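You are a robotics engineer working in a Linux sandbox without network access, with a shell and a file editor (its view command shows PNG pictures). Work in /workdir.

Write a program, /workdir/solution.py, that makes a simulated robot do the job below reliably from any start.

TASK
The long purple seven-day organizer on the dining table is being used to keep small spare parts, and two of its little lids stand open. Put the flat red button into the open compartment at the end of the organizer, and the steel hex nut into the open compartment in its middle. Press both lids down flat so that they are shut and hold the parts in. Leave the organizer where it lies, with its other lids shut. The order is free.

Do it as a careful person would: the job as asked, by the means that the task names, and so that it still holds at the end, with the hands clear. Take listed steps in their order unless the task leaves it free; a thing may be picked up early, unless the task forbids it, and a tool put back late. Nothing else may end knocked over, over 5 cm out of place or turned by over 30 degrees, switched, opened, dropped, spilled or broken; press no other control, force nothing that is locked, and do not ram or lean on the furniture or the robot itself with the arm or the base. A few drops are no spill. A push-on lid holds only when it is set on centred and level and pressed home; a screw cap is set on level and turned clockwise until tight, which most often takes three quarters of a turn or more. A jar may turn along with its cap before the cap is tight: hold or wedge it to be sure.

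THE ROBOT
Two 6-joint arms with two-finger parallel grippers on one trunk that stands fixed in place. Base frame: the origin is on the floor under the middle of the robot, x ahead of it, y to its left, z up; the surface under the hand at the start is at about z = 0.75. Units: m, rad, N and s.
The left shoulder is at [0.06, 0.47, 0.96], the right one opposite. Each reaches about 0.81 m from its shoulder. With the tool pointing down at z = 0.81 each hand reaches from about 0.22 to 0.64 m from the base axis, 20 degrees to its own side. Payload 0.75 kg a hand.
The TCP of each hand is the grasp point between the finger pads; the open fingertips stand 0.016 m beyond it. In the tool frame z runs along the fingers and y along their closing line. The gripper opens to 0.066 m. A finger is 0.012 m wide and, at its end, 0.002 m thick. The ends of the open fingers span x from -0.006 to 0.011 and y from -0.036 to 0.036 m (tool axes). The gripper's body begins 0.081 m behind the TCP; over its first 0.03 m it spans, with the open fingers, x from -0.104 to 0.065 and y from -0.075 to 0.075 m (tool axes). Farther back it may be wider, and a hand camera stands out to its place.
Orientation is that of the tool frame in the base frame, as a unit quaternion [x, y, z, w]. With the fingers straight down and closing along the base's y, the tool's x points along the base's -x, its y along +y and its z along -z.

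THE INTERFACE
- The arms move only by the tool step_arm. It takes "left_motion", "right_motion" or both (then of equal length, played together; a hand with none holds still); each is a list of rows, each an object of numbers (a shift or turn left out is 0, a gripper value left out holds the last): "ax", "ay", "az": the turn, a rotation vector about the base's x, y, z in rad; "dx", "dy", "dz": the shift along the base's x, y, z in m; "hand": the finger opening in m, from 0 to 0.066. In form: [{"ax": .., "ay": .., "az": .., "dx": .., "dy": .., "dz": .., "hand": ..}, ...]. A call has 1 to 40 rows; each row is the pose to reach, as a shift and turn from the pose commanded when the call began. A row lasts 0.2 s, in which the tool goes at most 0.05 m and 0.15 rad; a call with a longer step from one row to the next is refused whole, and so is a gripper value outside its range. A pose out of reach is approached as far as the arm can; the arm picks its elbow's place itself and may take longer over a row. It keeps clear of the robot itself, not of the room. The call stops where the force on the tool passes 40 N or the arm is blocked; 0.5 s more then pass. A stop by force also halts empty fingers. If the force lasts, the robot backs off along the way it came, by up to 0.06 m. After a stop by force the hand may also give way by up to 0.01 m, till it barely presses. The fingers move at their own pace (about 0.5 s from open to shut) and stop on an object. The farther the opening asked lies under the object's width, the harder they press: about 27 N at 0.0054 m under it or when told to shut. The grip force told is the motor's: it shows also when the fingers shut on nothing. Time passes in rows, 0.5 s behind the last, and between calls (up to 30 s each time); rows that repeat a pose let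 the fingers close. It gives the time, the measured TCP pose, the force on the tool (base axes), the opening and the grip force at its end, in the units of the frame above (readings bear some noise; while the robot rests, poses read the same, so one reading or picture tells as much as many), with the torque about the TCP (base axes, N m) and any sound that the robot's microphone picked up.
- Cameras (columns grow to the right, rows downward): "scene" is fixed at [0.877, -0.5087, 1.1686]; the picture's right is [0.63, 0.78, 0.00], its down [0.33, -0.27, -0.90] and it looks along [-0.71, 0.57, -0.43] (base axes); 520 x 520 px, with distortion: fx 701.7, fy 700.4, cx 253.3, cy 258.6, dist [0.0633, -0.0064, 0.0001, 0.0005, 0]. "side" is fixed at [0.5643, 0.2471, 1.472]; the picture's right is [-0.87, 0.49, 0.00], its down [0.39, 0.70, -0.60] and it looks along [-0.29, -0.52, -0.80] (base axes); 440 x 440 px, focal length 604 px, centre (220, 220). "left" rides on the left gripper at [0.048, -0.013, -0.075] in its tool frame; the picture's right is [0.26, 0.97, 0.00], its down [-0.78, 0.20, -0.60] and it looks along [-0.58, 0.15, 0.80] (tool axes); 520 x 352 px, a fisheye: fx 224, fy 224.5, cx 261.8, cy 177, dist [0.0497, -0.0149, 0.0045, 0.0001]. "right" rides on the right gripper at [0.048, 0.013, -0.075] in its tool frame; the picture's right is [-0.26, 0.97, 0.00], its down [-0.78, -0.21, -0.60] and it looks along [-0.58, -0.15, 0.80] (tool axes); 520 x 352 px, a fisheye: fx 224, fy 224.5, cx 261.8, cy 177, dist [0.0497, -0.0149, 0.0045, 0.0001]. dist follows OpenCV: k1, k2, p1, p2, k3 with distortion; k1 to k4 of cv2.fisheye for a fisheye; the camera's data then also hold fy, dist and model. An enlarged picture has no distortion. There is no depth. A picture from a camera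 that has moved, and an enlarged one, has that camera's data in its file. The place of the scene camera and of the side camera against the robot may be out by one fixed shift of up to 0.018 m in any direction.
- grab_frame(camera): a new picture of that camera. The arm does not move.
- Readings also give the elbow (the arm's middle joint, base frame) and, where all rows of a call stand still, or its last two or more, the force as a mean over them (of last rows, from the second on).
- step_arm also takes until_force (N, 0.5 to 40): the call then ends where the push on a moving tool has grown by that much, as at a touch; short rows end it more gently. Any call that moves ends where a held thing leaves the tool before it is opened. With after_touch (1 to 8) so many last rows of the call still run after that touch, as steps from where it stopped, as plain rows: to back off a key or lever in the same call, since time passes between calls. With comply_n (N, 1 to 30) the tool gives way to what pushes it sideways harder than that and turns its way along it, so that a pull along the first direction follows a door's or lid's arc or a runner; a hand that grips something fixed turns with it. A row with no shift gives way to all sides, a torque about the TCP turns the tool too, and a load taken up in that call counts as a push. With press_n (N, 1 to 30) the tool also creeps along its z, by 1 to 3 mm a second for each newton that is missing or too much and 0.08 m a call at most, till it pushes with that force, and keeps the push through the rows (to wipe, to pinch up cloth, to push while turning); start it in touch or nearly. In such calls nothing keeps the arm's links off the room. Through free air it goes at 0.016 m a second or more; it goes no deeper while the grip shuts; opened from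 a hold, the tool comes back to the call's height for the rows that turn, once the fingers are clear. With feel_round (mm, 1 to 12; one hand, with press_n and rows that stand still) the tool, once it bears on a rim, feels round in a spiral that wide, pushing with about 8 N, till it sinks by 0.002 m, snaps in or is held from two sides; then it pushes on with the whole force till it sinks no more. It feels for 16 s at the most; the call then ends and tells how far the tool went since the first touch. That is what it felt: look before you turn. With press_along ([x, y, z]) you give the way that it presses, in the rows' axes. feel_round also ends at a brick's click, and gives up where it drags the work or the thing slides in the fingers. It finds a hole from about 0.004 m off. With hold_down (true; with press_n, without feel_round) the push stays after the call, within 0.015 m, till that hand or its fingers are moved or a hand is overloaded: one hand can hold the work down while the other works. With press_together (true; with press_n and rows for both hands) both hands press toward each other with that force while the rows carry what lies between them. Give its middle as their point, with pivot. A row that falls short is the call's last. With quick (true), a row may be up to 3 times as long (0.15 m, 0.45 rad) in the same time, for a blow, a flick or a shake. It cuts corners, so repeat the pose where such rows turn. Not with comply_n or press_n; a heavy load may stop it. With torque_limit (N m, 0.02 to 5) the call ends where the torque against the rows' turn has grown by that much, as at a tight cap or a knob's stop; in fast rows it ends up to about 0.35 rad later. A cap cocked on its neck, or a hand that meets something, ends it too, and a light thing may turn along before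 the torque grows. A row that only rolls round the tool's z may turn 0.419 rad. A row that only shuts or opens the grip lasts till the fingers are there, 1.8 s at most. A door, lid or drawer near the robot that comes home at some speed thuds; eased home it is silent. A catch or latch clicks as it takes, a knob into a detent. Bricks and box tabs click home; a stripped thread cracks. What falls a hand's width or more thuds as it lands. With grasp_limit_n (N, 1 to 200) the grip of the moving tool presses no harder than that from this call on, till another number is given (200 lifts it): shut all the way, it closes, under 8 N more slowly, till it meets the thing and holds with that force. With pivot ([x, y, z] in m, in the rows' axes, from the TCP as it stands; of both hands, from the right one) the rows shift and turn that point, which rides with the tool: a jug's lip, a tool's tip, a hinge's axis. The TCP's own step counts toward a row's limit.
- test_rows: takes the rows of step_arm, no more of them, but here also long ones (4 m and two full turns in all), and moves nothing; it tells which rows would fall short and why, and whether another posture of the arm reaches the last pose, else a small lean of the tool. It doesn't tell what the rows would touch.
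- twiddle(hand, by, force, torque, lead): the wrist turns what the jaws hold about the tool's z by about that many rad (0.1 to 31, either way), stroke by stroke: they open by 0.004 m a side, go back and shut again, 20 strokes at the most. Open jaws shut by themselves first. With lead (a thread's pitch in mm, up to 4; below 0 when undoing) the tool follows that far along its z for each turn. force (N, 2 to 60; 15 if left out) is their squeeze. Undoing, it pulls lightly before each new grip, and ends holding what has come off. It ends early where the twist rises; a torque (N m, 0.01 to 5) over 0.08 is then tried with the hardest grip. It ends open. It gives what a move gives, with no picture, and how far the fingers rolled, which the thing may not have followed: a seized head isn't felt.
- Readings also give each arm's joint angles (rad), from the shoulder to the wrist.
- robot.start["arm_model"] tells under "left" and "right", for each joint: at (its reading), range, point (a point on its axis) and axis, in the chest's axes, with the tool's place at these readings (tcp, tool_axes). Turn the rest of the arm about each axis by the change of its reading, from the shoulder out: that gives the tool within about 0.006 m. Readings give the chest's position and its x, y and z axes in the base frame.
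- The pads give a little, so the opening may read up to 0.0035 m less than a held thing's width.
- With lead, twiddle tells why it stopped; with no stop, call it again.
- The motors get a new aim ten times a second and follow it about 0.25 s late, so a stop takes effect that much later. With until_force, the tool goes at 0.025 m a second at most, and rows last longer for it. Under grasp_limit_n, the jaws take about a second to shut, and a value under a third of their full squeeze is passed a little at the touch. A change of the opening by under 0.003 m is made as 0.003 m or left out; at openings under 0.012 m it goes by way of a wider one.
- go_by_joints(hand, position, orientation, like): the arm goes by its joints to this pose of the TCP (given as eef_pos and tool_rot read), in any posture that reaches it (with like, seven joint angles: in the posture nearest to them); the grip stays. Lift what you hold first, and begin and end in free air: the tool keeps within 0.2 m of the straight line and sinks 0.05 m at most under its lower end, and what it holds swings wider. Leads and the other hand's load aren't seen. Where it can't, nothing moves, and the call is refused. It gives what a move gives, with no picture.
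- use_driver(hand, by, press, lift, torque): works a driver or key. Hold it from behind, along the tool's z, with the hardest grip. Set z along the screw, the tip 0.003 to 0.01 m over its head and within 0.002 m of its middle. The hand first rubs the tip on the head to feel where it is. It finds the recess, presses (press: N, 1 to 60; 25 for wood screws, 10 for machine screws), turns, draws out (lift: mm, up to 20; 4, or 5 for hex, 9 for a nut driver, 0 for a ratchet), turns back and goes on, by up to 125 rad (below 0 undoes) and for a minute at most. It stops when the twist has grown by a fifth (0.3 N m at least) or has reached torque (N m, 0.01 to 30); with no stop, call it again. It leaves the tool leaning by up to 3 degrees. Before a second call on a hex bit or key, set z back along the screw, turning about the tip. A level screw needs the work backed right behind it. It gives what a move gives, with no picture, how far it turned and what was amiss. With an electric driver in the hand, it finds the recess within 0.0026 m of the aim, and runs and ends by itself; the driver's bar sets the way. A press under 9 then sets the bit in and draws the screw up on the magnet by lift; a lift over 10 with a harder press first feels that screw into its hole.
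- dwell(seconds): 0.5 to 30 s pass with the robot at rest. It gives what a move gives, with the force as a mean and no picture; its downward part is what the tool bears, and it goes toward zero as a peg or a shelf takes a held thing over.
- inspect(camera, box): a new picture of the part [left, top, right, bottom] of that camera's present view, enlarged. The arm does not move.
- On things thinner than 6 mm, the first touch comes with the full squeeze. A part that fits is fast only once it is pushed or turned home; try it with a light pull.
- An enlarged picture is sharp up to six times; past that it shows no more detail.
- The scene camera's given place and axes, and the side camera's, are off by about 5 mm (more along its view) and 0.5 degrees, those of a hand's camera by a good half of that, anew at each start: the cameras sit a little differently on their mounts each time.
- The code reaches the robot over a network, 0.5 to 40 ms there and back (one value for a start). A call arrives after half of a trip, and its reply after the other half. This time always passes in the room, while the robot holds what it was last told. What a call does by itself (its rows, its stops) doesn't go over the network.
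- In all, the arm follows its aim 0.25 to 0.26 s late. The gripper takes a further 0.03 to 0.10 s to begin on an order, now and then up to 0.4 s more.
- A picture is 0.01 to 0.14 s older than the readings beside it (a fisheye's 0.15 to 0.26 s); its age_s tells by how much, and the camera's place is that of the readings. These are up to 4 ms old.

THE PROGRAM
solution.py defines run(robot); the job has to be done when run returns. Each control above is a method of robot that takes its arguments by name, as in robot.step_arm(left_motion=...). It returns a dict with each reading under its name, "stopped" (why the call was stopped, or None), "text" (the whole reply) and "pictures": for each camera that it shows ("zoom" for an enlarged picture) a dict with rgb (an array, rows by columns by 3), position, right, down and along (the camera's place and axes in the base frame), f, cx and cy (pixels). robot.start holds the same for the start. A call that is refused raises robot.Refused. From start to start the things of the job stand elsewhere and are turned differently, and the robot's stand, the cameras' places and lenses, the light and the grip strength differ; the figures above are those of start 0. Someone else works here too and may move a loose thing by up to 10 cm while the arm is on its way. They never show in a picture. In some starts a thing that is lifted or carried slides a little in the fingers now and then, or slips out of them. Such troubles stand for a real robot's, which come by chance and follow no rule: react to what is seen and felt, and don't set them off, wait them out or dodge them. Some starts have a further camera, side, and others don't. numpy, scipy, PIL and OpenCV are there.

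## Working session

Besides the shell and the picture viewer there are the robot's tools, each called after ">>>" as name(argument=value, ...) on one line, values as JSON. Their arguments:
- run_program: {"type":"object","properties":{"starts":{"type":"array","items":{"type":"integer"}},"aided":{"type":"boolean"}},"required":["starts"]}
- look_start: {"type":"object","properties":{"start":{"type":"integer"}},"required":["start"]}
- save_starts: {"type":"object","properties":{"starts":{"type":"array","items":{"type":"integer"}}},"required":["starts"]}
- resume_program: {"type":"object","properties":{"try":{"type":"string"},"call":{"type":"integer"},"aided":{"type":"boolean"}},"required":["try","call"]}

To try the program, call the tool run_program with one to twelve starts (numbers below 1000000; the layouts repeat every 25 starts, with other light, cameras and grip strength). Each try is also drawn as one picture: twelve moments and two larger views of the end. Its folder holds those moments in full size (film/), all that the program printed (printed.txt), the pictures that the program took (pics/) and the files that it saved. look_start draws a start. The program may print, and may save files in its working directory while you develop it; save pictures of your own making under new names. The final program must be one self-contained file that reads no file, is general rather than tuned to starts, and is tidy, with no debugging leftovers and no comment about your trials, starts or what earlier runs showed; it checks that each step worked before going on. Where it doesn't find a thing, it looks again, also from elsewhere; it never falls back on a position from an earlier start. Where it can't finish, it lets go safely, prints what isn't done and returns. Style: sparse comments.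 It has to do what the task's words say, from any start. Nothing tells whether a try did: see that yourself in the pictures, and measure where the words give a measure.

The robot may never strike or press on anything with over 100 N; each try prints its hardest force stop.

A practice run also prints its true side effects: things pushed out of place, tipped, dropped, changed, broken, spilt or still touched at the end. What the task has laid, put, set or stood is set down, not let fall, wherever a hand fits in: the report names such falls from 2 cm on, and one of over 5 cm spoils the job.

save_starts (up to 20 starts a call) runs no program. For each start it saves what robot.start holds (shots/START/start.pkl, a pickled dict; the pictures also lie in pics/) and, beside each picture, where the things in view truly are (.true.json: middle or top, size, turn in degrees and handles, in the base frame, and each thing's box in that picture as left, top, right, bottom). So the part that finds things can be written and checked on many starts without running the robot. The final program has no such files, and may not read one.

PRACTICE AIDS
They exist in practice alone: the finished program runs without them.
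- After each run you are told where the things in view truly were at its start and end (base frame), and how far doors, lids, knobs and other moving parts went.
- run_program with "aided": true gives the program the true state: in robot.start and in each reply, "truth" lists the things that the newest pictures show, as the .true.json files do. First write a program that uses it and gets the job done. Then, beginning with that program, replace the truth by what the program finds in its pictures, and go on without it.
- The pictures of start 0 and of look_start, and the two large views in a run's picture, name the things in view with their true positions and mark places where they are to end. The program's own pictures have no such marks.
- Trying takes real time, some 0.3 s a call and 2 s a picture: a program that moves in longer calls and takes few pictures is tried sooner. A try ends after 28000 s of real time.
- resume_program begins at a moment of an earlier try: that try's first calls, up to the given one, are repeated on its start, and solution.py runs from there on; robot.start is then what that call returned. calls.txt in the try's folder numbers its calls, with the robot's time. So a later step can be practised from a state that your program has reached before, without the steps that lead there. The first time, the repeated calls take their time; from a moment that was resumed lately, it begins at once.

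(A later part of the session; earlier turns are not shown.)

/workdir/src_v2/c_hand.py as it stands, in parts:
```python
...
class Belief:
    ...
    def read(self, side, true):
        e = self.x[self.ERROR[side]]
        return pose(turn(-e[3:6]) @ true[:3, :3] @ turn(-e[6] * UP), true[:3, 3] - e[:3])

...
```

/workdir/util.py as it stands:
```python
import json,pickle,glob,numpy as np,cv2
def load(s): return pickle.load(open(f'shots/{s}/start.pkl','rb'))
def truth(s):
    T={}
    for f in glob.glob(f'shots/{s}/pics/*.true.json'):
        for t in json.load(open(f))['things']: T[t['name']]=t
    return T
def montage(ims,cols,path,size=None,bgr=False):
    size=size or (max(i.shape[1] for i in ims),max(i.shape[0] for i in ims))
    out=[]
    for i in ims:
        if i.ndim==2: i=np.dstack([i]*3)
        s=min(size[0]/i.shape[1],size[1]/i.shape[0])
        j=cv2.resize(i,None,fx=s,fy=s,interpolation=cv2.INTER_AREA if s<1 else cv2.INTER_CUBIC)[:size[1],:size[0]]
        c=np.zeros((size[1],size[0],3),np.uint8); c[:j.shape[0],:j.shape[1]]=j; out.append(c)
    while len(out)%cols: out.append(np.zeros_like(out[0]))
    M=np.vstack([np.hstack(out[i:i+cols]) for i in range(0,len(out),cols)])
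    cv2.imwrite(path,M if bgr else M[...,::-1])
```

>>> run_program(starts=[301,302,303,306,307,308,311,314,315,319,321,322])

```text
start 301: the program ran to its end; ended at 135 s after 120 calls; force stops 0; side effects: none; picture: runs/021_start301/film.png
truly, at the start (base frame, m): lost button middle [0.396, 0.079, 0.752], turned -129.0 degrees; sunday cell of the evening pill organizer top [0.46, -0.023, 0.752], turned -90.0 degrees; hex nut middle [0.389, -0.21, 0.755], turned -20.0 degrees; wednesday cell of the evening pill organizer top [0.46, -0.131, 0.752], turned -90.0 degrees; sunday lid of the evening pill organizer middle [0.495, -0.023, 0.802], turned to 110.0 degrees (shut 0.0, open 110.0); wednesday lid of the evening pill organizer middle [0.495, -0.131, 0.802], turned to 110.0 degrees (shut 0.0, open 110.0); monday lid of the evening pill organizer middle [0.455, -0.059, 0.776], turned to -0.0 degrees (shut 0.0, open 110.0); tuesday lid of the evening pill organizer middle [0.455, -0.095, 0.776], turned to -0.0 degrees (shut 0.0, open 110.0); saturday lid of the evening pill organizer middle [0.455, -0.239, 0.776], turned to -0.0 degrees (shut 0.0, open 110.0); friday lid of the evening pill organizer middle [0.455, -0.203, 0.776], turned to -0.0 degrees (shut 0.0, open 110.0); thursday lid of the evening pill organizer middle [0.455, -0.167, 0.776], turned to -0.0 degrees (shut 0.0, open 110.0); evening pill organizer middle [0.46, -0.131, 0.762], turned -90.0 degrees; fork middle [0.45, -0.411, 0.752], turned 0.0 degrees; bunch of keys middle [0.57, 0.25, 0.753], turned -90.0 degrees; apple middle [0.653, -0.122, 0.788], turned -91.0 degrees; apple middle [0.71, -0.19, 0.782], turned -78.0 degrees
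truly, at the end (base frame, m): lost button middle [0.462, -0.029, 0.755], turned -170.0 degrees; sunday cell of the evening pill organizer top [0.458, -0.025, 0.752], turned -90.0 degrees; hex nut middle [0.46, -0.133, 0.758], turned 60.0 degrees; wednesday cell of the evening pill organizer top [0.458, -0.133, 0.752], turned -90.0 degrees; sunday lid of the evening pill organizer middle [0.453, -0.025, 0.776], turned to -0.0 degrees (shut 0.0, open 110.0); wednesday lid of the evening pill organizer middle [0.453, -0.133, 0.776], turned to -0.0 degrees (shut 0.0, open 110.0); saturday lid of the evening pill organizer middle [0.453, -0.241, 0.776], turned to -0.0 degrees (shut 0.0, open 110.0); friday lid of the evening pill organizer middle [0.453, -0.205, 0.776], turned to -0.0 degrees (shut 0.0, open 110.0); fork middle [0.45, -0.411, 0.752], turned 0.0 degrees; thursday lid of the evening pill organizer middle [0.453, -0.169, 0.776], turned to -0.0 degrees (shut 0.0, open 110.0); evening pill organizer middle [0.458, -0.133, 0.762], turned -90.0 degrees; tuesday lid of the evening pill organizer middle [0.453, -0.097, 0.776], turned to -0.0 degrees (shut 0.0, open 110.0); bunch of keys middle [0.57, 0.25, 0.753], turned -90.0 degrees; monday lid of the evening pill organizer middle [0.453, -0.061, 0.776], turned to -0.0 degrees (shut 0.0, open 110.0); sausage middle [0.511, -0.609, 0.767]; dinner plate middle [0.51, -0.611, 0.763], turned -90.0 degrees
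truly, parts that move: sunday lid of the evening pill organizer turns from 0 (shut) to 110 (open) degrees: 110 at the start, -0 to 110 on the way, -0 at the end; wednesday lid of the evening pill organizer turns from 0 (shut) to 110 (open) degrees: 110 at the start, -0 to 110 on the way, -0 at the end; monday lid of the evening pill organizer turns from 0 (shut) to 110 (open) degrees: -0 at the start, -0 to -0 on the way, -0 at the end; tuesday lid of the evening pill organizer turns from 0 (shut) to 110 (open) degrees: -0 at the start, -0 to -0 on the way, -0 at the end; saturday lid of the evening pill organizer turns from 0 (shut) to 110 (open) degrees: -0 at the start, -0 to -0 on the way, -0 at the end; friday lid of the evening pill organizer turns from 0 (shut) to 110 (open) degrees: -0 at the start, -0 to -0 on the way, -0 at the end; thursday lid of the evening pill organizer turns from 0 (shut) to 110 (open) degrees: -0 at the start, -0 to -0 on the way, -0 at the end

start 302: the program ran to its end; ended at 121 s after 118 calls; force stops 0; side effects: none; picture: runs/021_start302/film.png
truly, at the start (base frame, m): lost button middle [0.345, 0.035, 0.752], turned -51.0 degrees; sunday cell of the evening pill organizer top [0.46, -0.014, 0.752], turned -90.0 degrees; hex nut middle [0.377, -0.213, 0.755], turned -174.0 degrees; wednesday cell of the evening pill organizer top [0.46, -0.122, 0.752], turned -90.0 degrees; sunday lid of the evening pill organizer middle [0.495, -0.014, 0.802], turned to 110.0 degrees (shut 0.0, open 110.0); wednesday lid of the evening pill organizer middle [0.495, -0.122, 0.802], turned to 110.0 degrees (shut 0.0, open 110.0); monday lid of the evening pill organizer middle [0.455, -0.05, 0.776], turned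 to -0.0 degrees (shut 0.0, open 110.0); tuesday lid of the evening pill organizer middle [0.455, -0.086, 0.776], turned to -0.0 degrees (shut 0.0, open 110.0); friday lid of the evening pill organizer middle [0.455, -0.194, 0.776], turned to -0.0 degrees (shut 0.0, open 110.0); thursday lid of the evening pill organizer middle [0.455, -0.158, 0.776], turned to -0.0 degrees (shut 0.0, open 110.0); saturday lid of the evening pill organizer middle [0.455, -0.23, 0.776], turned to -0.0 degrees (shut 0.0, open 110.0); evening pill organizer middle [0.46, -0.122, 0.762], turned -90.0 degrees; bunch of keys middle [0.57, 0.25, 0.753], turned -90.0 degrees; fork middle [0.45, -0.402, 0.752], turned 0.0 degrees; apple middle [0.653, -0.122, 0.788], turned -91.0 degrees
truly, at the end (base frame, m): lost button middle [0.459, -0.014, 0.755], turned -22.0 degrees; sunday cell of the evening pill organizer top [0.456, -0.016, 0.752], turned -89.0 degrees; hex nut middle [0.459, -0.124, 0.758], turned -122.0 degrees; wednesday cell of the evening pill organizer top [0.457, -0.124, 0.752], turned -89.0 degrees; sunday lid of the evening pill organizer middle [0.451, -0.016, 0.776], turned to -0.0 degrees (shut 0.0, open 110.0); wednesday lid of the evening pill organizer middle [0.452, -0.124, 0.776], turned to -0.0 degrees (shut 0.0, open 110.0); saturday lid of the evening pill organizer middle [0.453, -0.232, 0.776], turned to -0.0 degrees (shut 0.0, open 110.0); fork middle [0.45, -0.402, 0.752], turned 0.0 degrees; friday lid of the evening pill organizer middle [0.453, -0.196, 0.776], turned to -0.0 degrees (shut 0.0, open 110.0); thursday lid of the evening pill organizer middle [0.453, -0.16, 0.776], turned to -0.0 degrees (shut 0.0, open 110.0); evening pill organizer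 middle [0.457, -0.124, 0.762], turned -89.0 degrees; tuesday lid of the evening pill organizer middle [0.452, -0.088, 0.776], turned to -0.0 degrees (shut 0.0, open 110.0); bunch of keys middle [0.57, 0.25, 0.753], turned -90.0 degrees; monday lid of the evening pill organizer middle [0.452, -0.052, 0.776], turned to -0.0 degrees (shut 0.0, open 110.0); dinner plate middle [0.51, -0.602, 0.763], turned -90.0 degrees
truly, parts that move: sunday lid of the evening pill organizer turns from 0 (shut) to 110 (open) degrees: 110 at the start, -0 to 110 on the way, -0 at the end; wednesday lid of the evening pill organizer turns from 0 (shut) to 110 (open) degrees: 110 at the start, -0 to 110 on the way, -0 at the end; monday lid of the evening pill organizer turns from 0 (shut) to 110 (open) degrees: -0 at the start, -0 to -0 on the way, -0 at the end; tuesday lid of the evening pill organizer turns from 0 (shut) to 110 (open) degrees: -0 at the start, -0 to -0 on the way, -0 at the end; friday lid of the evening pill organizer turns from 0 (shut) to 110 (open) degrees: -0 at the start, -0 to -0 on the way, -0 at the end; thursday lid of the evening pill organizer turns from 0 (shut) to 110 (open) degrees: -0 at the start, -0 to -0 on the way, -0 at the end; saturday lid of the evening pill organizer turns from 0 (shut) to 110 (open) degrees: -0 at the start, -0 to -0 on the way, -0 at the end

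start 303: the program ran to its end; ended at 135 s after 124 calls; force stops 0; side effects: none; picture: runs/021_start303/film.png
truly, at the start (base frame, m): lost button middle [0.346, -0.078, 0.752], turned -179.0 degrees; sunday cell of the evening pill organizer top [0.46, -0.099, 0.752], turned -90.0 degrees; hex nut middle [0.39, -0.288, 0.755], turned 23.0 degrees; wednesday cell of the evening pill organizer top [0.46, -0.207, 0.752], turned -90.0 degrees; sunday lid of the evening pill organizer middle [0.495, -0.099, 0.802], turned to 110.0 degrees (shut 0.0, open 110.0); wednesday lid of the evening pill organizer middle [0.495, -0.207, 0.802], turned to 110.0 degrees (shut 0.0, open 110.0); saturday lid of the evening pill organizer middle [0.455, -0.315, 0.776], turned to -0.0 degrees (shut 0.0, open 110.0); friday lid of the evening pill organizer middle [0.455, -0.279, 0.776], turned to -0.0 degrees (shut 0.0, open 110.0); monday lid of the evening pill organizer middle [0.455, -0.135, 0.776], turned to -0.0 degrees (shut 0.0, open 110.0); thursday lid of the evening pill organizer middle [0.455, -0.243, 0.776], turned to -0.0 degrees (shut 0.0, open 110.0); tuesday lid of the evening pill organizer middle [0.455, -0.171, 0.776], turned to -0.0 degrees (shut 0.0, open 110.0); fork middle [0.45, -0.487, 0.752], turned 0.0 degrees; evening pill organizer middle [0.46, -0.207, 0.762], turned -90.0 degrees; bunch of keys middle [0.57, 0.25, 0.753], turned -90.0 degrees; apple middle [0.653, -0.122, 0.788], turned -91.0 degrees; dinner plate middle [0.51, -0.687, 0.763], turned -90.0 degrees
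truly, at the end (base frame, m): lost button middle [0.459, -0.099, 0.755], turned -138.0 degrees; sunday cell of the evening pill organizer top [0.458, -0.099, 0.752], turned -90.0 degrees; hex nut middle [0.459, -0.207, 0.758], turned 120.0 degrees; wednesday cell of the evening pill organizer top [0.458, -0.207, 0.752], turned -90.0 degrees; sunday lid of the evening pill organizer middle [0.453, -0.099, 0.776], turned to -0.0 degrees (shut 0.0, open 110.0); wednesday lid of the evening pill organizer middle [0.453, -0.207, 0.776], turned to -0.0 degrees (shut 0.0, open 110.0); saturday lid of the evening pill organizer middle [0.454, -0.315, 0.776], turned to -0.0 degrees (shut 0.0, open 110.0); friday lid of the evening pill organizer middle [0.453, -0.279, 0.776], turned to -0.0 degrees (shut 0.0, open 110.0); thursday lid of the evening pill organizer middle [0.453, -0.243, 0.776], turned to -0.0 degrees (shut 0.0, open 110.0); evening pill organizer middle [0.458, -0.207, 0.762], turned -90.0 degrees; tuesday lid of the evening pill organizer middle [0.453, -0.171, 0.776], turned to -0.0 degrees (shut 0.0, open 110.0); monday lid of the evening pill organizer middle [0.453, -0.135, 0.776], turned to -0.0 degrees (shut 0.0, open 110.0); fork middle [0.45, -0.487, 0.752], turned 0.0 degrees; bunch of keys middle [0.57, 0.25, 0.753], turned -90.0 degrees; apple middle [0.653, -0.122, 0.788], turned -91.0 degrees
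truly, parts that move: sunday lid of the evening pill organizer turns from 0 (shut) to 110 (open) degrees: 110 at the start, -0 to 110 on the way, -0 at the end; wednesday lid of the evening pill organizer turns from 0 (shut) to 110 (open) degrees: 110 at the start, -0 to 110 on the way, -0 at the end; saturday lid of the evening pill organizer turns from 0 (shut) to 110 (open) degrees: -0 at the start, -0 to -0 on the way, -0 at the end; friday lid of the evening pill organizer turns from 0 (shut) to 110 (open) degrees: -0 at the start, -0 to -0 on the way, -0 at the end; monday lid of the evening pill organizer turns from 0 (shut) to 110 (open) degrees: -0 at the start, -0 to -0 on the way, -0 at the end; thursday lid of the evening pill organizer turns from 0 (shut) to 110 (open) degrees: -0 at the start, -0 to -0 on the way, -0 at the end; tuesday lid of the evening pill organizer turns from 0 (shut) to 110 (open) degrees: -0 at the start, -0 to -0 on the way, -0 at the end

start 306: the program ran to its end; ended at 146 s after 133 calls; force stops 0; side effects: none; picture: runs/021_start306/film.png
truly, at the start (base frame, m): lost button middle [0.394, 0.046, 0.752], turned 154.0 degrees; sunday cell of the evening pill organizer top [0.51, 0.035, 0.752], turned -90.0 degrees; hex nut middle [0.395, -0.198, 0.755], turned 146.0 degrees; wednesday cell of the evening pill organizer top [0.51, -0.073, 0.752], turned -90.0 degrees; sunday lid of the evening pill organizer middle [0.545, 0.035, 0.802], turned to 110.0 degrees (shut 0.0, open 110.0); wednesday lid of the evening pill organizer middle [0.545, -0.073, 0.802], turned to 110.0 degrees (shut 0.0, open 110.0); monday lid of the evening pill organizer middle [0.505, -0.001, 0.776], turned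 to -0.0 degrees (shut 0.0, open 110.0); friday lid of the evening pill organizer middle [0.505, -0.145, 0.776], turned to -0.0 degrees (shut 0.0, open 110.0); saturday lid of the evening pill organizer middle [0.505, -0.181, 0.776], turned to -0.0 degrees (shut 0.0, open 110.0); thursday lid of the evening pill organizer middle [0.505, -0.109, 0.776], turned to -0.0 degrees (shut 0.0, open 110.0); tuesday lid of the evening pill organizer middle [0.505, -0.037, 0.776], turned to -0.0 degrees (shut 0.0, open 110.0); evening pill organizer middle [0.51, -0.073, 0.762], turned -90.0 degrees; fork middle [0.5, -0.353, 0.752], turned 0.0 degrees; bunch of keys middle [0.62, 0.3, 0.753], turned -90.0 degrees
truly, at the end (base frame, m): lost button middle [0.506, 0.031, 0.755], turned 115.0 degrees; sunday cell of the evening pill organizer top [0.504, 0.033, 0.752], turned -89.0 degrees; hex nut middle [0.508, -0.073, 0.758], turned -179.0 degrees; wednesday cell of the evening pill organizer top [0.504, -0.075, 0.752], turned -89.0 degrees; sunday lid of the evening pill organizer middle [0.499, 0.033, 0.776], turned to -0.0 degrees (shut 0.0, open 110.0); wednesday lid of the evening pill organizer middle [0.499, -0.075, 0.776], turned to -0.0 degrees (shut 0.0, open 110.0); fork middle [0.5, -0.353, 0.752], turned 0.0 degrees; saturday lid of the evening pill organizer middle [0.5, -0.183, 0.776], turned to -0.0 degrees (shut 0.0, open 110.0); friday lid of the evening pill organizer middle [0.5, -0.147, 0.776], turned to -0.0 degrees (shut 0.0, open 110.0); thursday lid of the evening pill organizer middle [0.5, -0.111, 0.776], turned to -0.0 degrees (shut 0.0, open 110.0); bunch of keys middle [0.62, 0.3, 0.753], turned -90.0 degrees; evening pill organizer middle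 [0.504, -0.075, 0.762], turned -89.0 degrees; sausage middle [0.561, -0.551, 0.767]; dinner plate middle [0.56, -0.553, 0.763], turned -90.0 degrees; tuesday lid of the evening pill organizer middle [0.499, -0.039, 0.776], turned to -0.0 degrees (shut 0.0, open 110.0); monday lid of the evening pill organizer middle [0.499, -0.003, 0.776], turned to -0.0 degrees (shut 0.0, open 110.0)
truly, parts that move: sunday lid of the evening pill organizer turns from 0 (shut) to 110 (open) degrees: 110 at the start, -0 to 110 on the way, -0 at the end; wednesday lid of the evening pill organizer turns from 0 (shut) to 110 (open) degrees: 110 at the start, -0 to 110 on the way, -0 at the end; monday lid of the evening pill organizer turns from 0 (shut) to 110 (open) degrees: -0 at the start, -0 to -0 on the way, -0 at the end; friday lid of the evening pill organizer turns from 0 (shut) to 110 (open) degrees: -0 at the start, -0 to -0 on the way, -0 at the end; saturday lid of the evening pill organizer turns from 0 (shut) to 110 (open) degrees: -0 at the start, -0 to -0 on the way, -0 at the end; thursday lid of the evening pill organizer turns from 0 (shut) to 110 (open) degrees: -0 at the start, -0 to -0 on the way, -0 at the end; tuesday lid of the evening pill organizer turns from 0 (shut) to 110 (open) degrees: -0 at the start, -0 to -0 on the way, -0 at the end

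start 307: the program ran to its end; ended at 197 s after 169 calls; force stops 0; side effects: none; picture: runs/021_start307/film.png
truly, at the start (base frame, m): lost button middle [0.49, 0.097, 0.752], turned -64.0 degrees; sunday cell of the evening pill organizer top [0.56, 0.153, 0.752], turned -90.0 degrees; hex nut middle [0.479, -0.152, 0.755], turned 165.0 degrees; sunday lid of the evening pill organizer middle [0.595, 0.153, 0.802], turned to 110.0 degrees (shut 0.0, open 110.0); wednesday lid of the evening pill organizer middle [0.595, 0.045, 0.802], turned to 110.0 degrees (shut 0.0, open 110.0); saturday lid of the evening pill organizer middle [0.555, -0.063, 0.776], turned to -0.0 degrees (shut 0.0, open 110.0); friday lid of the evening pill organizer middle [0.555, -0.027, 0.776], turned to -0.0 degrees (shut 0.0, open 110.0); thursday lid of the evening pill organizer middle [0.555, 0.009, 0.776], turned to -0.0 degrees (shut 0.0, open 110.0); monday lid of the evening pill organizer middle [0.555, 0.117, 0.776], turned to -0.0 degrees (shut 0.0, open 110.0); evening pill organizer middle [0.56, 0.045, 0.762], turned -90.0 degrees; tuesday lid of the evening pill organizer middle [0.555, 0.081, 0.776], turned to -0.0 degrees (shut 0.0, open 110.0); fork middle [0.55, -0.235, 0.752], turned 0.0 degrees; bunch of keys middle [0.67, 0.35, 0.753], turned -90.0 degrees
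truly, at the end (base frame, m): lost button middle [0.555, 0.154, 0.755], turned -114.0 degrees; sunday cell of the evening pill organizer top [0.553, 0.156, 0.752], turned -89.0 degrees; hex nut middle [0.56, 0.048, 0.758], turned 126.0 degrees; wednesday cell of the evening pill organizer top [0.554, 0.048, 0.752], turned -89.0 degrees; sunday lid of the evening pill organizer middle [0.548, 0.156, 0.776], turned to -0.0 degrees (shut 0.0, open 110.0); wednesday lid of the evening pill organizer middle [0.549, 0.048, 0.776], turned to -0.0 degrees (shut 0.0, open 110.0); fork middle [0.55, -0.235, 0.752], turned 0.0 degrees; monday lid of the evening pill organizer middle [0.548, 0.12, 0.776], turned to -0.0 degrees (shut 0.0, open 110.0); sausage middle [0.611, -0.434, 0.767]; dinner plate middle [0.61, -0.435, 0.763], turned -90.0 degrees; tuesday lid of the evening pill organizer middle [0.549, 0.084, 0.776], turned to -0.0 degrees (shut 0.0, open 110.0); saturday lid of the evening pill organizer middle [0.551, -0.06, 0.776], turned to -0.0 degrees (shut 0.0, open 110.0); bunch of keys middle [0.67, 0.35, 0.753], turned -90.0 degrees; friday lid of the evening pill organizer middle [0.55, -0.024, 0.776], turned to -0.0 degrees (shut 0.0, open 110.0); evening pill organizer middle [0.554, 0.048, 0.762], turned -89.0 degrees
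truly, parts that move: sunday lid of the evening pill organizer turns from 0 (shut) to 110 (open) degrees: 110 at the start, -0 to 110 on the way, -0 at the end; wednesday lid of the evening pill organizer turns from 0 (shut) to 110 (open) degrees: 110 at the start, -0 to 110 on the way, -0 at the end; saturday lid of the evening pill organizer turns from 0 (shut) to 110 (open) degrees: -0 at the start, -0 to -0 on the way, -0 at the end; friday lid of the evening pill organizer turns from 0 (shut) to 110 (open) degrees: -0 at the start, -0 to -0 on the way, -0 at the end; thursday lid of the evening pill organizer turns from 0 (shut) to 110 (open) degrees: -0 at the start, -0 to -0 on the way, -0 at the end; monday lid of the evening pill organizer turns from 0 (shut) to 110 (open) degrees: -0 at the start, -0 to -0 on the way, -0 at the end; tuesday lid of the evening pill organizer turns from 0 (shut) to 110 (open) degrees: -0 at the start, -0 to -0 on the way, -0 at the end
A step failed: the hex nut is not where it was seen

start 308: the program ran to its end; ended at 135 s after 122 calls; force stops 0; side effects: none; picture: runs/021_start308/film.png
truly, at the start (base frame, m): lost button middle [0.375, 0.108, 0.752], turned -150.0 degrees; sunday cell of the evening pill organizer top [0.46, 0.014, 0.752], turned -90.0 degrees; hex nut middle [0.403, -0.172, 0.755], turned 117.0 degrees; wednesday cell of the evening pill organizer top [0.46, -0.094, 0.752], turned -90.0 degrees; sunday lid of the evening pill organizer middle [0.495, 0.014, 0.802], turned to 110.0 degrees (shut 0.0, open 110.0); wednesday lid of the evening pill organizer middle [0.495, -0.094, 0.802], turned to 110.0 degrees (shut 0.0, open 110.0); friday lid of the evening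 pill organizer middle [0.455, -0.166, 0.776], turned to -0.0 degrees (shut 0.0, open 110.0); thursday lid of the evening pill organizer middle [0.455, -0.13, 0.776], turned to -0.0 degrees (shut 0.0, open 110.0); saturday lid of the evening pill organizer middle [0.455, -0.202, 0.776], turned to -0.0 degrees (shut 0.0, open 110.0); monday lid of the evening pill organizer middle [0.455, -0.022, 0.776], turned to -0.0 degrees (shut 0.0, open 110.0); tuesday lid of the evening pill organizer middle [0.455, -0.058, 0.776], turned to -0.0 degrees (shut 0.0, open 110.0); evening pill organizer middle [0.46, -0.094, 0.762], turned -90.0 degrees; bunch of keys middle [0.57, 0.3, 0.753], turned -90.0 degrees; fork middle [0.45, -0.374, 0.752], turned 0.0 degrees; apple middle [0.653, -0.072, 0.788], turned -91.0 degrees
truly, at the end (base frame, m): lost button middle [0.462, 0.013, 0.755], turned 173.0 degrees; sunday cell of the evening pill organizer top [0.459, 0.014, 0.752], turned -90.0 degrees; hex nut middle [0.46, -0.093, 0.758], turned 180.0 degrees; wednesday cell of the evening pill organizer top [0.459, -0.094, 0.752], turned -90.0 degrees; sunday lid of the evening pill organizer middle [0.454, 0.014, 0.776], turned to -0.0 degrees (shut 0.0, open 110.0); wednesday lid of the evening pill organizer middle [0.454, -0.094, 0.776], turned to -0.0 degrees (shut 0.0, open 110.0); fork middle [0.45, -0.374, 0.752], turned 0.0 degrees; saturday lid of the evening pill organizer middle [0.454, -0.202, 0.776], turned to -0.0 degrees (shut 0.0, open 110.0); friday lid of the evening pill organizer middle [0.454, -0.166, 0.776], turned to -0.0 degrees (shut 0.0, open 110.0); thursday lid of the evening pill organizer middle [0.454, -0.13, 0.776], turned to -0.0 degrees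 (shut 0.0, open 110.0); bunch of keys middle [0.57, 0.3, 0.753], turned -90.0 degrees; evening pill organizer middle [0.459, -0.094, 0.762], turned -90.0 degrees; tuesday lid of the evening pill organizer middle [0.454, -0.058, 0.776], turned to -0.0 degrees (shut 0.0, open 110.0); sausage middle [0.511, -0.572, 0.767]; dinner plate middle [0.51, -0.574, 0.763], turned -90.0 degrees; monday lid of the evening pill organizer middle [0.454, -0.022, 0.776], turned to -0.0 degrees (shut 0.0, open 110.0)
truly, parts that move: sunday lid of the evening pill organizer turns from 0 (shut) to 110 (open) degrees: 110 at the start, -0 to 110 on the way, -0 at the end; wednesday lid of the evening pill organizer turns from 0 (shut) to 110 (open) degrees: 110 at the start, -0 to 110 on the way, -0 at the end; friday lid of the evening pill organizer turns from 0 (shut) to 110 (open) degrees: -0 at the start, -0 to -0 on the way, -0 at the end; thursday lid of the evening pill organizer turns from 0 (shut) to 110 (open) degrees: -0 at the start, -0 to -0 on the way, -0 at the end; saturday lid of the evening pill organizer turns from 0 (shut) to 110 (open) degrees: -0 at the start, -0 to -0 on the way, -0 at the end; monday lid of the evening pill organizer turns from 0 (shut) to 110 (open) degrees: -0 at the start, -0 to -0 on the way, -0 at the end; tuesday lid of the evening pill organizer turns from 0 (shut) to 110 (open) degrees: -0 at the start, -0 to -0 on the way, -0 at the end

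start 311: the program ran to its end; ended at 145 s after 127 calls; force stops 0; side effects: none; picture: runs/021_start311/film.png
truly, at the start (base frame, m): lost button middle [0.435, -0.015, 0.752], turned -177.0 degrees; sunday cell of the evening pill organizer top [0.499, 0.018, 0.752], turned -90.0 degrees; hex nut middle [0.44, -0.266, 0.755], turned 107.0 degrees; wednesday cell of the evening pill organizer top [0.499, -0.09, 0.752], turned -90.0 degrees; sunday lid of the evening pill organizer middle [0.534, 0.018, 0.802], turned to 110.0 degrees (shut 0.0, open 110.0); wednesday lid of the evening pill organizer middle [0.534, -0.09, 0.802], turned to 110.0 degrees (shut 0.0, open 110.0); saturday lid of the evening pill organizer middle [0.494, -0.198, 0.776], turned to -0.0 degrees (shut 0.0, open 110.0); friday lid of the evening pill organizer middle [0.494, -0.162, 0.776], turned to -0.0 degrees (shut 0.0, open 110.0); thursday lid of the evening pill organizer middle [0.494, -0.126, 0.776], turned to -0.0 degrees (shut 0.0, open 110.0); evening pill organizer middle [0.499, -0.09, 0.762], turned -90.0 degrees; tuesday lid of the evening pill organizer middle [0.494, -0.054, 0.776], turned to -0.0 degrees (shut 0.0, open 110.0); fork middle [0.489, -0.37, 0.752], turned 0.0 degrees; monday lid of the evening pill organizer middle [0.494, -0.018, 0.776], turned to -0.0 degrees (shut 0.0, open 110.0)
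truly, at the end (base frame, m): lost button middle [0.496, 0.019, 0.755], turned 134.0 degrees; sunday cell of the evening pill organizer top [0.496, 0.021, 0.752], turned -90.0 degrees; hex nut middle [0.496, -0.086, 0.758], turned -176.0 degrees; wednesday cell of the evening pill organizer top [0.495, -0.087, 0.752], turned -90.0 degrees; sunday lid of the evening pill organizer middle [0.491, 0.021, 0.776], turned to -0.0 degrees (shut 0.0, open 110.0); wednesday lid of the evening pill organizer middle [0.49, -0.087, 0.776], turned to -0.0 degrees (shut 0.0, open 110.0); fork middle [0.489, -0.37, 0.752], turned 0.0 degrees; saturday lid of the evening pill organizer middle [0.489, -0.195, 0.776], turned to -0.0 degrees (shut 0.0, open 110.0); friday lid of the evening pill organizer middle [0.49, -0.159, 0.776], turned to -0.0 degrees (shut 0.0, open 110.0); thursday lid of the evening pill organizer middle [0.49, -0.123, 0.776], turned to -0.0 degrees (shut 0.0, open 110.0); evening pill organizer middle [0.495, -0.087, 0.762], turned -90.0 degrees; tuesday lid of the evening pill organizer middle [0.49, -0.051, 0.776], turned to -0.0 degrees (shut 0.0, open 110.0); dinner plate middle [0.549, -0.57, 0.763], turned -90.0 degrees; monday lid of the evening pill organizer middle [0.491, -0.015, 0.776], turned to -0.0 degrees (shut 0.0, open 110.0); bunch of keys middle [0.67, 0.25, 0.753], turned -90.0 degrees
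truly, parts that move: sunday lid of the evening pill organizer turns from 0 (shut) to 110 (open) degrees: 110 at the start, -0 to 110 on the way, -0 at the end; wednesday lid of the evening pill organizer turns from 0 (shut) to 110 (open) degrees: 110 at the start, -0 to 110 on the way, -0 at the end; saturday lid of the evening pill organizer turns from 0 (shut) to 110 (open) degrees: -0 at the start, -0 to -0 on the way, -0 at the end; friday lid of the evening pill organizer turns from 0 (shut) to 110 (open) degrees: -0 at the start, -0 to -0 on the way, -0 at the end; thursday lid of the evening pill organizer turns from 0 (shut) to 110 (open) degrees: -0 at the start, -0 to -0 on the way, -0 at the end; tuesday lid of the evening pill organizer turns from 0 (shut) to 110 (open) degrees: -0 at the start, -0 to -0 on the way, -0 at the end; monday lid of the evening pill organizer turns from 0 (shut) to 110 (open) degrees: -0 at the start, -0 to -0 on the way, -0 at the end

start 314: the program ran to its end; ended at 189 s after 170 calls; force stops 0; side effects: none; picture: runs/021_start314/film.png
truly, at the start (base frame, m): lost button middle [0.44, 0.136, 0.752], turned 7.0 degrees; sunday cell of the evening pill organizer top [0.56, 0.155, 0.752], turned -90.0 degrees; hex nut middle [0.423, -0.12, 0.755], turned -98.0 degrees; wednesday cell of the evening pill organizer top [0.56, 0.047, 0.752], turned -90.0 degrees; sunday lid of the evening pill organizer middle [0.595, 0.155, 0.802], turned to 110.0 degrees (shut 0.0, open 110.0); wednesday lid of the evening pill organizer middle [0.595, 0.047, 0.802], turned to 110.0 degrees (shut 0.0, open 110.0); monday lid of the evening pill organizer middle [0.555, 0.119, 0.776], turned to -0.0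 degrees (shut 0.0, open 110.0); tuesday lid of the evening pill organizer middle [0.555, 0.083, 0.776], turned to -0.0 degrees (shut 0.0, open 110.0); evening pill organizer middle [0.56, 0.047, 0.762], turned -90.0 degrees; thursday lid of the evening pill organizer middle [0.555, 0.011, 0.776], turned to -0.0 degrees (shut 0.0, open 110.0); friday lid of the evening pill organizer middle [0.555, -0.025, 0.776], turned to -0.0 degrees (shut 0.0, open 110.0); saturday lid of the evening pill organizer middle [0.555, -0.061, 0.776], turned to -0.0 degrees (shut 0.0, open 110.0)
truly, at the end (base frame, m): lost button middle [0.554, 0.159, 0.755], turned -42.0 degrees; sunday cell of the evening pill organizer top [0.553, 0.159, 0.752], turned -89.0 degrees; hex nut middle [0.561, 0.049, 0.758], turned -119.0 degrees; wednesday cell of the evening pill organizer top [0.555, 0.051, 0.752], turned -89.0 degrees; sunday lid of the evening pill organizer middle [0.548, 0.159, 0.776], turned to -0.0 degrees (shut 0.0, open 110.0); wednesday lid of the evening pill organizer middle [0.55, 0.051, 0.776], turned to -0.0 degrees (shut 0.0, open 110.0); fork middle [0.55, -0.233, 0.752], turned 0.0 degrees; monday lid of the evening pill organizer middle [0.548, 0.123, 0.776], turned to -0.0 degrees (shut 0.0, open 110.0); sausage middle [0.611, -0.431, 0.767]; dinner plate middle [0.61, -0.433, 0.763], turned -90.0 degrees; tuesday lid of the evening pill organizer middle [0.549, 0.087, 0.776], turned to -0.0 degrees (shut 0.0, open 110.0); saturday lid of the evening pill organizer middle [0.552, -0.057, 0.776], turned to -0.0 degrees (shut 0.0, open 110.0); evening pill organizer middle [0.555, 0.051, 0.762], turned -89.0 degrees; thursday lid of the evening pill organizer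 middle [0.551, 0.015, 0.776], turned to -0.0 degrees (shut 0.0, open 110.0); bunch of keys middle [0.67, 0.45, 0.753], turned -90.0 degrees
truly, parts that move: sunday lid of the evening pill organizer turns from 0 (shut) to 110 (open) degrees: 110 at the start, -0 to 110 on the way, -0 at the end; wednesday lid of the evening pill organizer turns from 0 (shut) to 110 (open) degrees: 110 at the start, -0 to 110 on the way, -0 at the end; monday lid of the evening pill organizer turns from 0 (shut) to 110 (open) degrees: -0 at the start, -0 to -0 on the way, -0 at the end; tuesday lid of the evening pill organizer turns from 0 (shut) to 110 (open) degrees: -0 at the start, -0 to -0 on the way, -0 at the end; thursday lid of the evening pill organizer turns from 0 (shut) to 110 (open) degrees: -0 at the start, -0 to -0 on the way, -0 at the end; friday lid of the evening pill organizer turns from 0 (shut) to 110 (open) degrees: -0 at the start, -0 to -0 on the way, -0 at the end; saturday lid of the evening pill organizer turns from 0 (shut) to 110 (open) degrees: -0 at the start, -0 to -0 on the way, -0 at the end
A step failed: the hex nut is not where it was seen

start 315: the program ran to its end; ended at 135 s after 121 calls; force stops 0; side effects: none; picture: runs/021_start315/film.png
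truly, at the start (base frame, m): lost button middle [0.426, 0.046, 0.752], turned 12.0 degrees; sunday cell of the evening pill organizer top [0.51, 0.047, 0.752], turned -90.0 degrees; hex nut middle [0.467, -0.223, 0.755], turned -81.0 degrees; wednesday cell of the evening pill organizer top [0.51, -0.061, 0.752], turned -90.0 degrees; sunday lid of the evening pill organizer middle [0.545, 0.047, 0.802], turned to 110.0 degrees (shut 0.0, open 110.0); wednesday lid of the evening pill organizer middle [0.545, -0.061, 0.802], turned to 110.0 degrees (shut 0.0, open 110.0); monday lid of the evening pill organizer middle [0.505, 0.011, 0.776], turned to -0.0 degrees (shut 0.0, open 110.0); tuesday lid of the evening pill organizer middle [0.505, -0.025, 0.776], turned to -0.0 degrees (shut 0.0, open 110.0); friday lid of the evening pill organizer middle [0.505, -0.133, 0.776], turned to -0.0 degrees (shut 0.0, open 110.0); thursday lid of the evening pill organizer middle [0.505, -0.097, 0.776], turned to -0.0 degrees (shut 0.0, open 110.0); saturday lid of the evening pill organizer middle [0.505, -0.169, 0.776], turned to -0.0 degrees (shut 0.0, open 110.0); evening pill organizer middle [0.51, -0.061, 0.762], turned -90.0 degrees; bunch of keys middle [0.62, 0.25, 0.753], turned -90.0 degrees; fork middle [0.5, -0.341, 0.752], turned 0.0 degrees
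truly, at the end (base frame, m): lost button middle [0.508, 0.043, 0.755], turned -31.0 degrees; sunday cell of the evening pill organizer top [0.505, 0.046, 0.752], turned -90.0 degrees; hex nut middle [0.509, -0.061, 0.758], turned 1.0 degrees; wednesday cell of the evening pill organizer top [0.505, -0.062, 0.752], turned -90.0 degrees; sunday lid of the evening pill organizer middle [0.5, 0.046, 0.776], turned to -0.0 degrees (shut 0.0, open 110.0); wednesday lid of the evening pill organizer middle [0.5, -0.062, 0.776], turned to -0.0 degrees (shut 0.0, open 110.0); fork middle [0.5, -0.341, 0.752], turned 0.0 degrees; saturday lid of the evening pill organizer middle [0.5, -0.17, 0.776], turned to -0.0 degrees (shut 0.0, open 110.0); friday lid of the evening pill organizer middle [0.5, -0.134, 0.776], turned to -0.0 degrees (shut 0.0, open 110.0); thursday lid of the evening pill organizer middle [0.5, -0.098, 0.776], turned to -0.0 degrees (shut 0.0, open 110.0); bunch of keys middle [0.62, 0.25, 0.753], turned -90.0 degrees; dinner plate middle [0.56, -0.541, 0.763], turned -90.0 degrees; evening pill organizer middle [0.505, -0.062, 0.762], turned -90.0 degrees; tuesday lid of the evening pill organizer middle [0.5, -0.026, 0.776], turned to -0.0 degrees (shut 0.0, open 110.0); monday lid of the evening pill organizer middle [0.5, 0.01, 0.776], turned to -0.0 degrees (shut 0.0, open 110.0)
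truly, parts that move: sunday lid of the evening pill organizer turns from 0 (shut) to 110 (open) degrees: 110 at the start, -0 to 110 on the way, -0 at the end; wednesday lid of the evening pill organizer turns from 0 (shut) to 110 (open) degrees: 110 at the start, -0 to 110 on the way, -0 at the end; monday lid of the evening pill organizer turns from 0 (shut) to 110 (open) degrees: -0 at the start, -0 to -0 on the way, -0 at the end; tuesday lid of the evening pill organizer turns from 0 (shut) to 110 (open) degrees: -0 at the start, -0 to -0 on the way, -0 at the end; friday lid of the evening pill organizer turns from 0 (shut) to 110 (open) degrees: -0 at the start, -0 to -0 on the way, -0 at the end; thursday lid of the evening pill organizer turns from 0 (shut) to 110 (open) degrees: -0 at the start, -0 to -0 on the way, -0 at the end; saturday lid of the evening pill organizer turns from 0 (shut) to 110 (open) degrees: -0 at the start, -0 to -0 on the way, -0 at the end

start 319: the program ran to its end; ended at 124 s after 116 calls; force stops 0; side effects: none; picture: runs/021_start319/film.png
truly, at the start (base frame, m): lost button middle [0.383, -0.023, 0.752], turned -75.0 degrees; sunday cell of the evening pill organizer top [0.51, -0.056, 0.752], turned -90.0 degrees; hex nut middle [0.427, -0.28, 0.755], turned 151.0 degrees; wednesday cell of the evening pill organizer top [0.51, -0.164, 0.752], turned -90.0 degrees; sunday lid of the evening pill organizer middle [0.545, -0.056, 0.802], turned to 110.0 degrees (shut 0.0, open 110.0); wednesday lid of the evening pill organizer middle [0.545, -0.164, 0.802], turned to 110.0 degrees (shut 0.0, open 110.0); monday lid of the evening pill organizer middle [0.505, -0.092, 0.776], turned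 to -0.0 degrees (shut 0.0, open 110.0); friday lid of the evening pill organizer middle [0.505, -0.236, 0.776], turned to -0.0 degrees (shut 0.0, open 110.0); thursday lid of the evening pill organizer middle [0.505, -0.2, 0.776], turned to -0.0 degrees (shut 0.0, open 110.0); saturday lid of the evening pill organizer middle [0.505, -0.272, 0.776], turned to -0.0 degrees (shut 0.0, open 110.0); tuesday lid of the evening pill organizer middle [0.505, -0.128, 0.776], turned to -0.0 degrees (shut 0.0, open 110.0); evening pill organizer middle [0.51, -0.164, 0.762], turned -90.0 degrees; fork middle [0.5, -0.444, 0.752], turned 0.0 degrees; bunch of keys middle [0.62, 0.25, 0.753], turned -90.0 degrees; apple middle [0.703, -0.122, 0.788], turned -91.0 degrees
truly, at the end (base frame, m): lost button middle [0.506, -0.058, 0.755], turned -35.0 degrees; sunday cell of the evening pill organizer top [0.507, -0.058, 0.752], turned -90.0 degrees; hex nut middle [0.51, -0.165, 0.758], turned -119.0 degrees; wednesday cell of the evening pill organizer top [0.508, -0.166, 0.752], turned -90.0 degrees; sunday lid of the evening pill organizer middle [0.502, -0.058, 0.776], turned to -0.0 degrees (shut 0.0, open 110.0); wednesday lid of the evening pill organizer middle [0.503, -0.166, 0.776], turned to -0.0 degrees (shut 0.0, open 110.0); saturday lid of the evening pill organizer middle [0.503, -0.274, 0.776], turned to -0.0 degrees (shut 0.0, open 110.0); friday lid of the evening pill organizer middle [0.503, -0.238, 0.776], turned to -0.0 degrees (shut 0.0, open 110.0); thursday lid of the evening pill organizer middle [0.503, -0.202, 0.776], turned to -0.0 degrees (shut 0.0, open 110.0); fork middle [0.5, -0.444, 0.752], turned 0.0 degrees; evening pill organizer middle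 [0.508, -0.166, 0.762], turned -90.0 degrees; tuesday lid of the evening pill organizer middle [0.502, -0.13, 0.776], turned to -0.0 degrees (shut 0.0, open 110.0); monday lid of the evening pill organizer middle [0.502, -0.094, 0.776], turned to -0.0 degrees (shut 0.0, open 110.0); bunch of keys middle [0.62, 0.25, 0.753], turned -90.0 degrees
truly, parts that move: sunday lid of the evening pill organizer turns from 0 (shut) to 110 (open) degrees: 110 at the start, -0 to 110 on the way, -0 at the end; wednesday lid of the evening pill organizer turns from 0 (shut) to 110 (open) degrees: 110 at the start, -0 to 110 on the way, -0 at the end; monday lid of the evening pill organizer turns from 0 (shut) to 110 (open) degrees: -0 at the start, -0 to -0 on the way, -0 at the end; friday lid of the evening pill organizer turns from 0 (shut) to 110 (open) degrees: -0 at the start, -0 to -0 on the way, -0 at the end; thursday lid of the evening pill organizer turns from 0 (shut) to 110 (open) degrees: -0 at the start, -0 to -0 on the way, -0 at the end; saturday lid of the evening pill organizer turns from 0 (shut) to 110 (open) degrees: -0 at the start, -0 to -0 on the way, -0 at the end; tuesday lid of the evening pill organizer turns from 0 (shut) to 110 (open) degrees: -0 at the start, -0 to -0 on the way, -0 at the end

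start 321: the program ran to its end; ended at 161 s after 145 calls; force stops 0; side effects: none; picture: runs/021_start321/film.png
truly, at the start (base frame, m): lost button middle [0.457, 0.006, 0.752], turned -122.0 degrees; sunday cell of the evening pill organizer top [0.51, 0.036, 0.752], turned -90.0 degrees; hex nut middle [0.378, -0.264, 0.755], turned 173.0 degrees; wednesday cell of the evening pill organizer top [0.51, -0.072, 0.752], turned -90.0 degrees; sunday lid of the evening pill organizer middle [0.545, 0.036, 0.802], turned to 110.0 degrees (shut 0.0, open 110.0); wednesday lid of the evening pill organizer middle [0.545, -0.072, 0.802], turned to 110.0 degrees (shut 0.0, open 110.0); saturday lid of the evening pill organizer middle [0.505, -0.18, 0.776], turned to -0.0 degrees (shut 0.0, open 110.0); friday lid of the evening pill organizer middle [0.505, -0.144, 0.776], turned to -0.0 degrees (shut 0.0, open 110.0); thursday lid of the evening pill organizer middle [0.505, -0.108, 0.776], turned to -0.0 degrees (shut 0.0, open 110.0); monday lid of the evening pill organizer middle [0.505, 0.0, 0.776], turned to -0.0 degrees (shut 0.0, open 110.0); evening pill organizer middle [0.51, -0.072, 0.762], turned -90.0 degrees; fork middle [0.5, -0.352, 0.752], turned 0.0 degrees; tuesday lid of the evening pill organizer middle [0.505, -0.036, 0.776], turned to -0.0 degrees (shut 0.0, open 110.0); apple middle [0.703, -0.072, 0.788], turned -91.0 degrees; bunch of keys middle [0.62, 0.3, 0.753], turned -90.0 degrees; apple middle [0.76, -0.14, 0.782], turned -78.0 degrees
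truly, at the end (base frame, m): lost button middle [0.51, 0.032, 0.755], turned -159.0 degrees; sunday cell of the evening pill organizer top [0.508, 0.036, 0.752], turned -90.0 degrees; hex nut middle [0.51, -0.072, 0.758], turned -120.0 degrees; wednesday cell of the evening pill organizer top [0.507, -0.072, 0.752], turned -90.0 degrees; sunday lid of the evening pill organizer middle [0.503, 0.036, 0.776], turned to -0.0 degrees (shut 0.0, open 110.0); wednesday lid of the evening pill organizer middle [0.502, -0.072, 0.776], turned to -0.0 degrees (shut 0.0, open 110.0); fork middle [0.5, -0.352, 0.752], turned 0.0 degrees; saturday lid of the evening pill organizer middle [0.502, -0.18, 0.776], turned to -0.0 degrees (shut 0.0, open 110.0); friday lid of the evening pill organizer middle [0.502, -0.144, 0.776], turned to -0.0 degrees (shut 0.0, open 110.0); thursday lid of the evening pill organizer middle [0.502, -0.108, 0.776], turned to -0.0 degrees (shut 0.0, open 110.0); bunch of keys middle [0.62, 0.3, 0.753], turned -90.0 degrees; evening pill organizer middle [0.507, -0.072, 0.762], turned -90.0 degrees; sausage middle [0.561, -0.55, 0.767]; dinner plate middle [0.56, -0.552, 0.763], turned -90.0 degrees; tuesday lid of the evening pill organizer middle [0.503, -0.036, 0.776], turned to -0.0 degrees (shut 0.0, open 110.0); monday lid of the evening pill organizer middle [0.503, 0.0, 0.776], turned to -0.0 degrees (shut 0.0, open 110.0)
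truly, parts that move: sunday lid of the evening pill organizer turns from 0 (shut) to 110 (open) degrees: 110 at the start, -0 to 110 on the way, -0 at the end; wednesday lid of the evening pill organizer turns from 0 (shut) to 110 (open) degrees: 110 at the start, -0 to 110 on the way, -0 at the end; saturday lid of the evening pill organizer turns from 0 (shut) to 110 (open) degrees: -0 at the start, -0 to -0 on the way, -0 at the end; friday lid of the evening pill organizer turns from 0 (shut) to 110 (open) degrees: -0 at the start, -0 to -0 on the way, -0 at the end; thursday lid of the evening pill organizer turns from 0 (shut) to 110 (open) degrees: -0 at the start, -0 to -0 on the way, -0 at the end; monday lid of the evening pill organizer turns from 0 (shut) to 110 (open) degrees: -0 at the start, -0 to -0 on the way, -0 at the end; tuesday lid of the evening pill organizer turns from 0 (shut) to 110 (open) degrees: -0 at the start, -0 to -0 on the way, -0 at the end
A step failed: the red button is not where it was seen

start 322: the program ran to its end; ended at 142 s after 124 calls; force stops 0; side effects: none; picture: runs/021_start322/film.png
truly, at the start (base frame, m): lost button middle [0.348, -0.05, 0.752], turned 22.0 degrees; sunday cell of the evening pill organizer top [0.46, -0.001, 0.752], turned -90.0 degrees; hex nut middle [0.438, -0.26, 0.755], turned -92.0 degrees; wednesday cell of the evening pill organizer top [0.46, -0.109, 0.752], turned -90.0 degrees; sunday lid of the evening pill organizer middle [0.495, -0.001, 0.802], turned to 110.0 degrees (shut 0.0, open 110.0); wednesday lid of the evening pill organizer middle [0.495, -0.109, 0.802], turned to 110.0 degrees (shut 0.0, open 110.0); monday lid of the evening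 pill organizer middle [0.455, -0.037, 0.776], turned to -0.0 degrees (shut 0.0, open 110.0); saturday lid of the evening pill organizer middle [0.455, -0.217, 0.776], turned to -0.0 degrees (shut 0.0, open 110.0); friday lid of the evening pill organizer middle [0.455, -0.181, 0.776], turned to -0.0 degrees (shut 0.0, open 110.0); tuesday lid of the evening pill organizer middle [0.455, -0.073, 0.776], turned to -0.0 degrees (shut 0.0, open 110.0); thursday lid of the evening pill organizer middle [0.455, -0.145, 0.776], turned to -0.0 degrees (shut 0.0, open 110.0); evening pill organizer middle [0.46, -0.109, 0.762], turned -90.0 degrees; fork middle [0.45, -0.389, 0.752], turned 0.0 degrees
truly, at the end (base frame, m): lost button middle [0.461, 0.001, 0.755], turned 61.0 degrees; sunday cell of the evening pill organizer top [0.458, 0.0, 0.752], turned -91.0 degrees; hex nut middle [0.458, -0.109, 0.758], turned 59.0 degrees; wednesday cell of the evening pill organizer top [0.457, -0.108, 0.752], turned -91.0 degrees; sunday lid of the evening pill organizer middle [0.453, 0.0, 0.776], turned to -0.0 degrees (shut 0.0, open 110.0); wednesday lid of the evening pill organizer middle [0.452, -0.108, 0.776], turned to -0.0 degrees (shut 0.0, open 110.0); saturday lid of the evening pill organizer middle [0.45, -0.216, 0.776], turned to -0.0 degrees (shut 0.0, open 110.0); fork middle [0.45, -0.389, 0.752], turned 0.0 degrees; friday lid of the evening pill organizer middle [0.45, -0.18, 0.776], turned to -0.0 degrees (shut 0.0, open 110.0); thursday lid of the evening pill organizer middle [0.451, -0.144, 0.776], turned to -0.0 degrees (shut 0.0, open 110.0); evening pill organizer middle [0.457, -0.108, 0.762], turned -91.0 degrees; bunch of keys middle [0.57,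 0.3, 0.753], turned -90.0 degrees; tuesday lid of the evening pill organizer middle [0.452, -0.072, 0.776], turned to -0.0 degrees (shut 0.0, open 110.0); monday lid of the evening pill organizer middle [0.453, -0.036, 0.776], turned to -0.0 degrees (shut 0.0, open 110.0); sausage middle [0.511, -0.587, 0.767]; dinner plate middle [0.51, -0.589, 0.763], turned -90.0 degrees
truly, parts that move: sunday lid of the evening pill organizer turns from 0 (shut) to 110 (open) degrees: 110 at the start, -0 to 110 on the way, -0 at the end; wednesday lid of the evening pill organizer turns from 0 (shut) to 110 (open) degrees: 110 at the start, -0 to 110 on the way, -0 at the end; monday lid of the evening pill organizer turns from 0 (shut) to 110 (open) degrees: -0 at the start, -0 to -0 on the way, -0 at the end; saturday lid of the evening pill organizer turns from 0 (shut) to 110 (open) degrees: -0 at the start, -0 to -0 on the way, -0 at the end; friday lid of the evening pill organizer turns from 0 (shut) to 110 (open) degrees: -0 at the start, -0 to -0 on the way, -0 at the end; tuesday lid of the evening pill organizer turns from 0 (shut) to 110 (open) degrees: -0 at the start, -0 to -0 on the way, -0 at the end; thursday lid of the evening pill organizer turns from 0 (shut) to 110 (open) degrees: -0 at the start, -0 to -0 on the way, -0 at the end
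```

```bash
cd /workdir; cmp solution.py runs/021_start301/solution.py && echo same; python3 - <<'E'
from util import *
ims=[cv2.imread(f'runs/021_start{n}/film.png')[:600] for n in (307,314,321)]
cv2.imwrite('/tmp/f3.png',np.vstack(ims))
for n in (307,314,321):
    L=open(f'runs/021_start{n}/calls.txt').read().split('\n')
    print(n,[l.split()[0]+'@'+l.split()[1] for l in L if 'grab' in l],[f.split('/')[-1][:-4] for f in sorted(glob.glob(f'runs/021_start{n}/pics/*.png')) if 'zoom' not in f])
E
```

```text
same
307 ['1@0.0', '5@7.5', '23@25.4', '45@44.6', '67@73.0', '90@101.4', '98@105.1', '113@131.8', '130@155.2', '152@174.3'] ['000_left', '000_right', '000_scene', '000_side', '001_scene', '006_left', '027_left', '052_left', '078_right', '105_right', '114_right', '132_right', '152_left', '176_left']
314 ['1@0.0', '5@6.6', '23@24.6', '44@43.5', '64@66.4', '72@70.1', '83@89.8', '106@117.9', '114@121.8', '131@145.0', '152@164.4'] ['000_left', '000_right', '000_scene', '000_side', '001_scene', '006_left', '027_left', '051_left', '074_left', '083_left', '097_right', '125_right', '134_right', '153_left', '176_left']
321 ['1@0.1', '5@5.5', '19@25.3', '24@27.7', '29@31.0', '35@38.9', '51@54.8', '73@74.3', '92@101.0', '108@119.5', '130@140.2'] ['000_left', '000_right', '000_scene', '000_side', '001_scene', '006_left', '023_right', '028_right', '034_right', '041_left', '060_left', '085_left', '108_right', '126_right', '151_right']
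```

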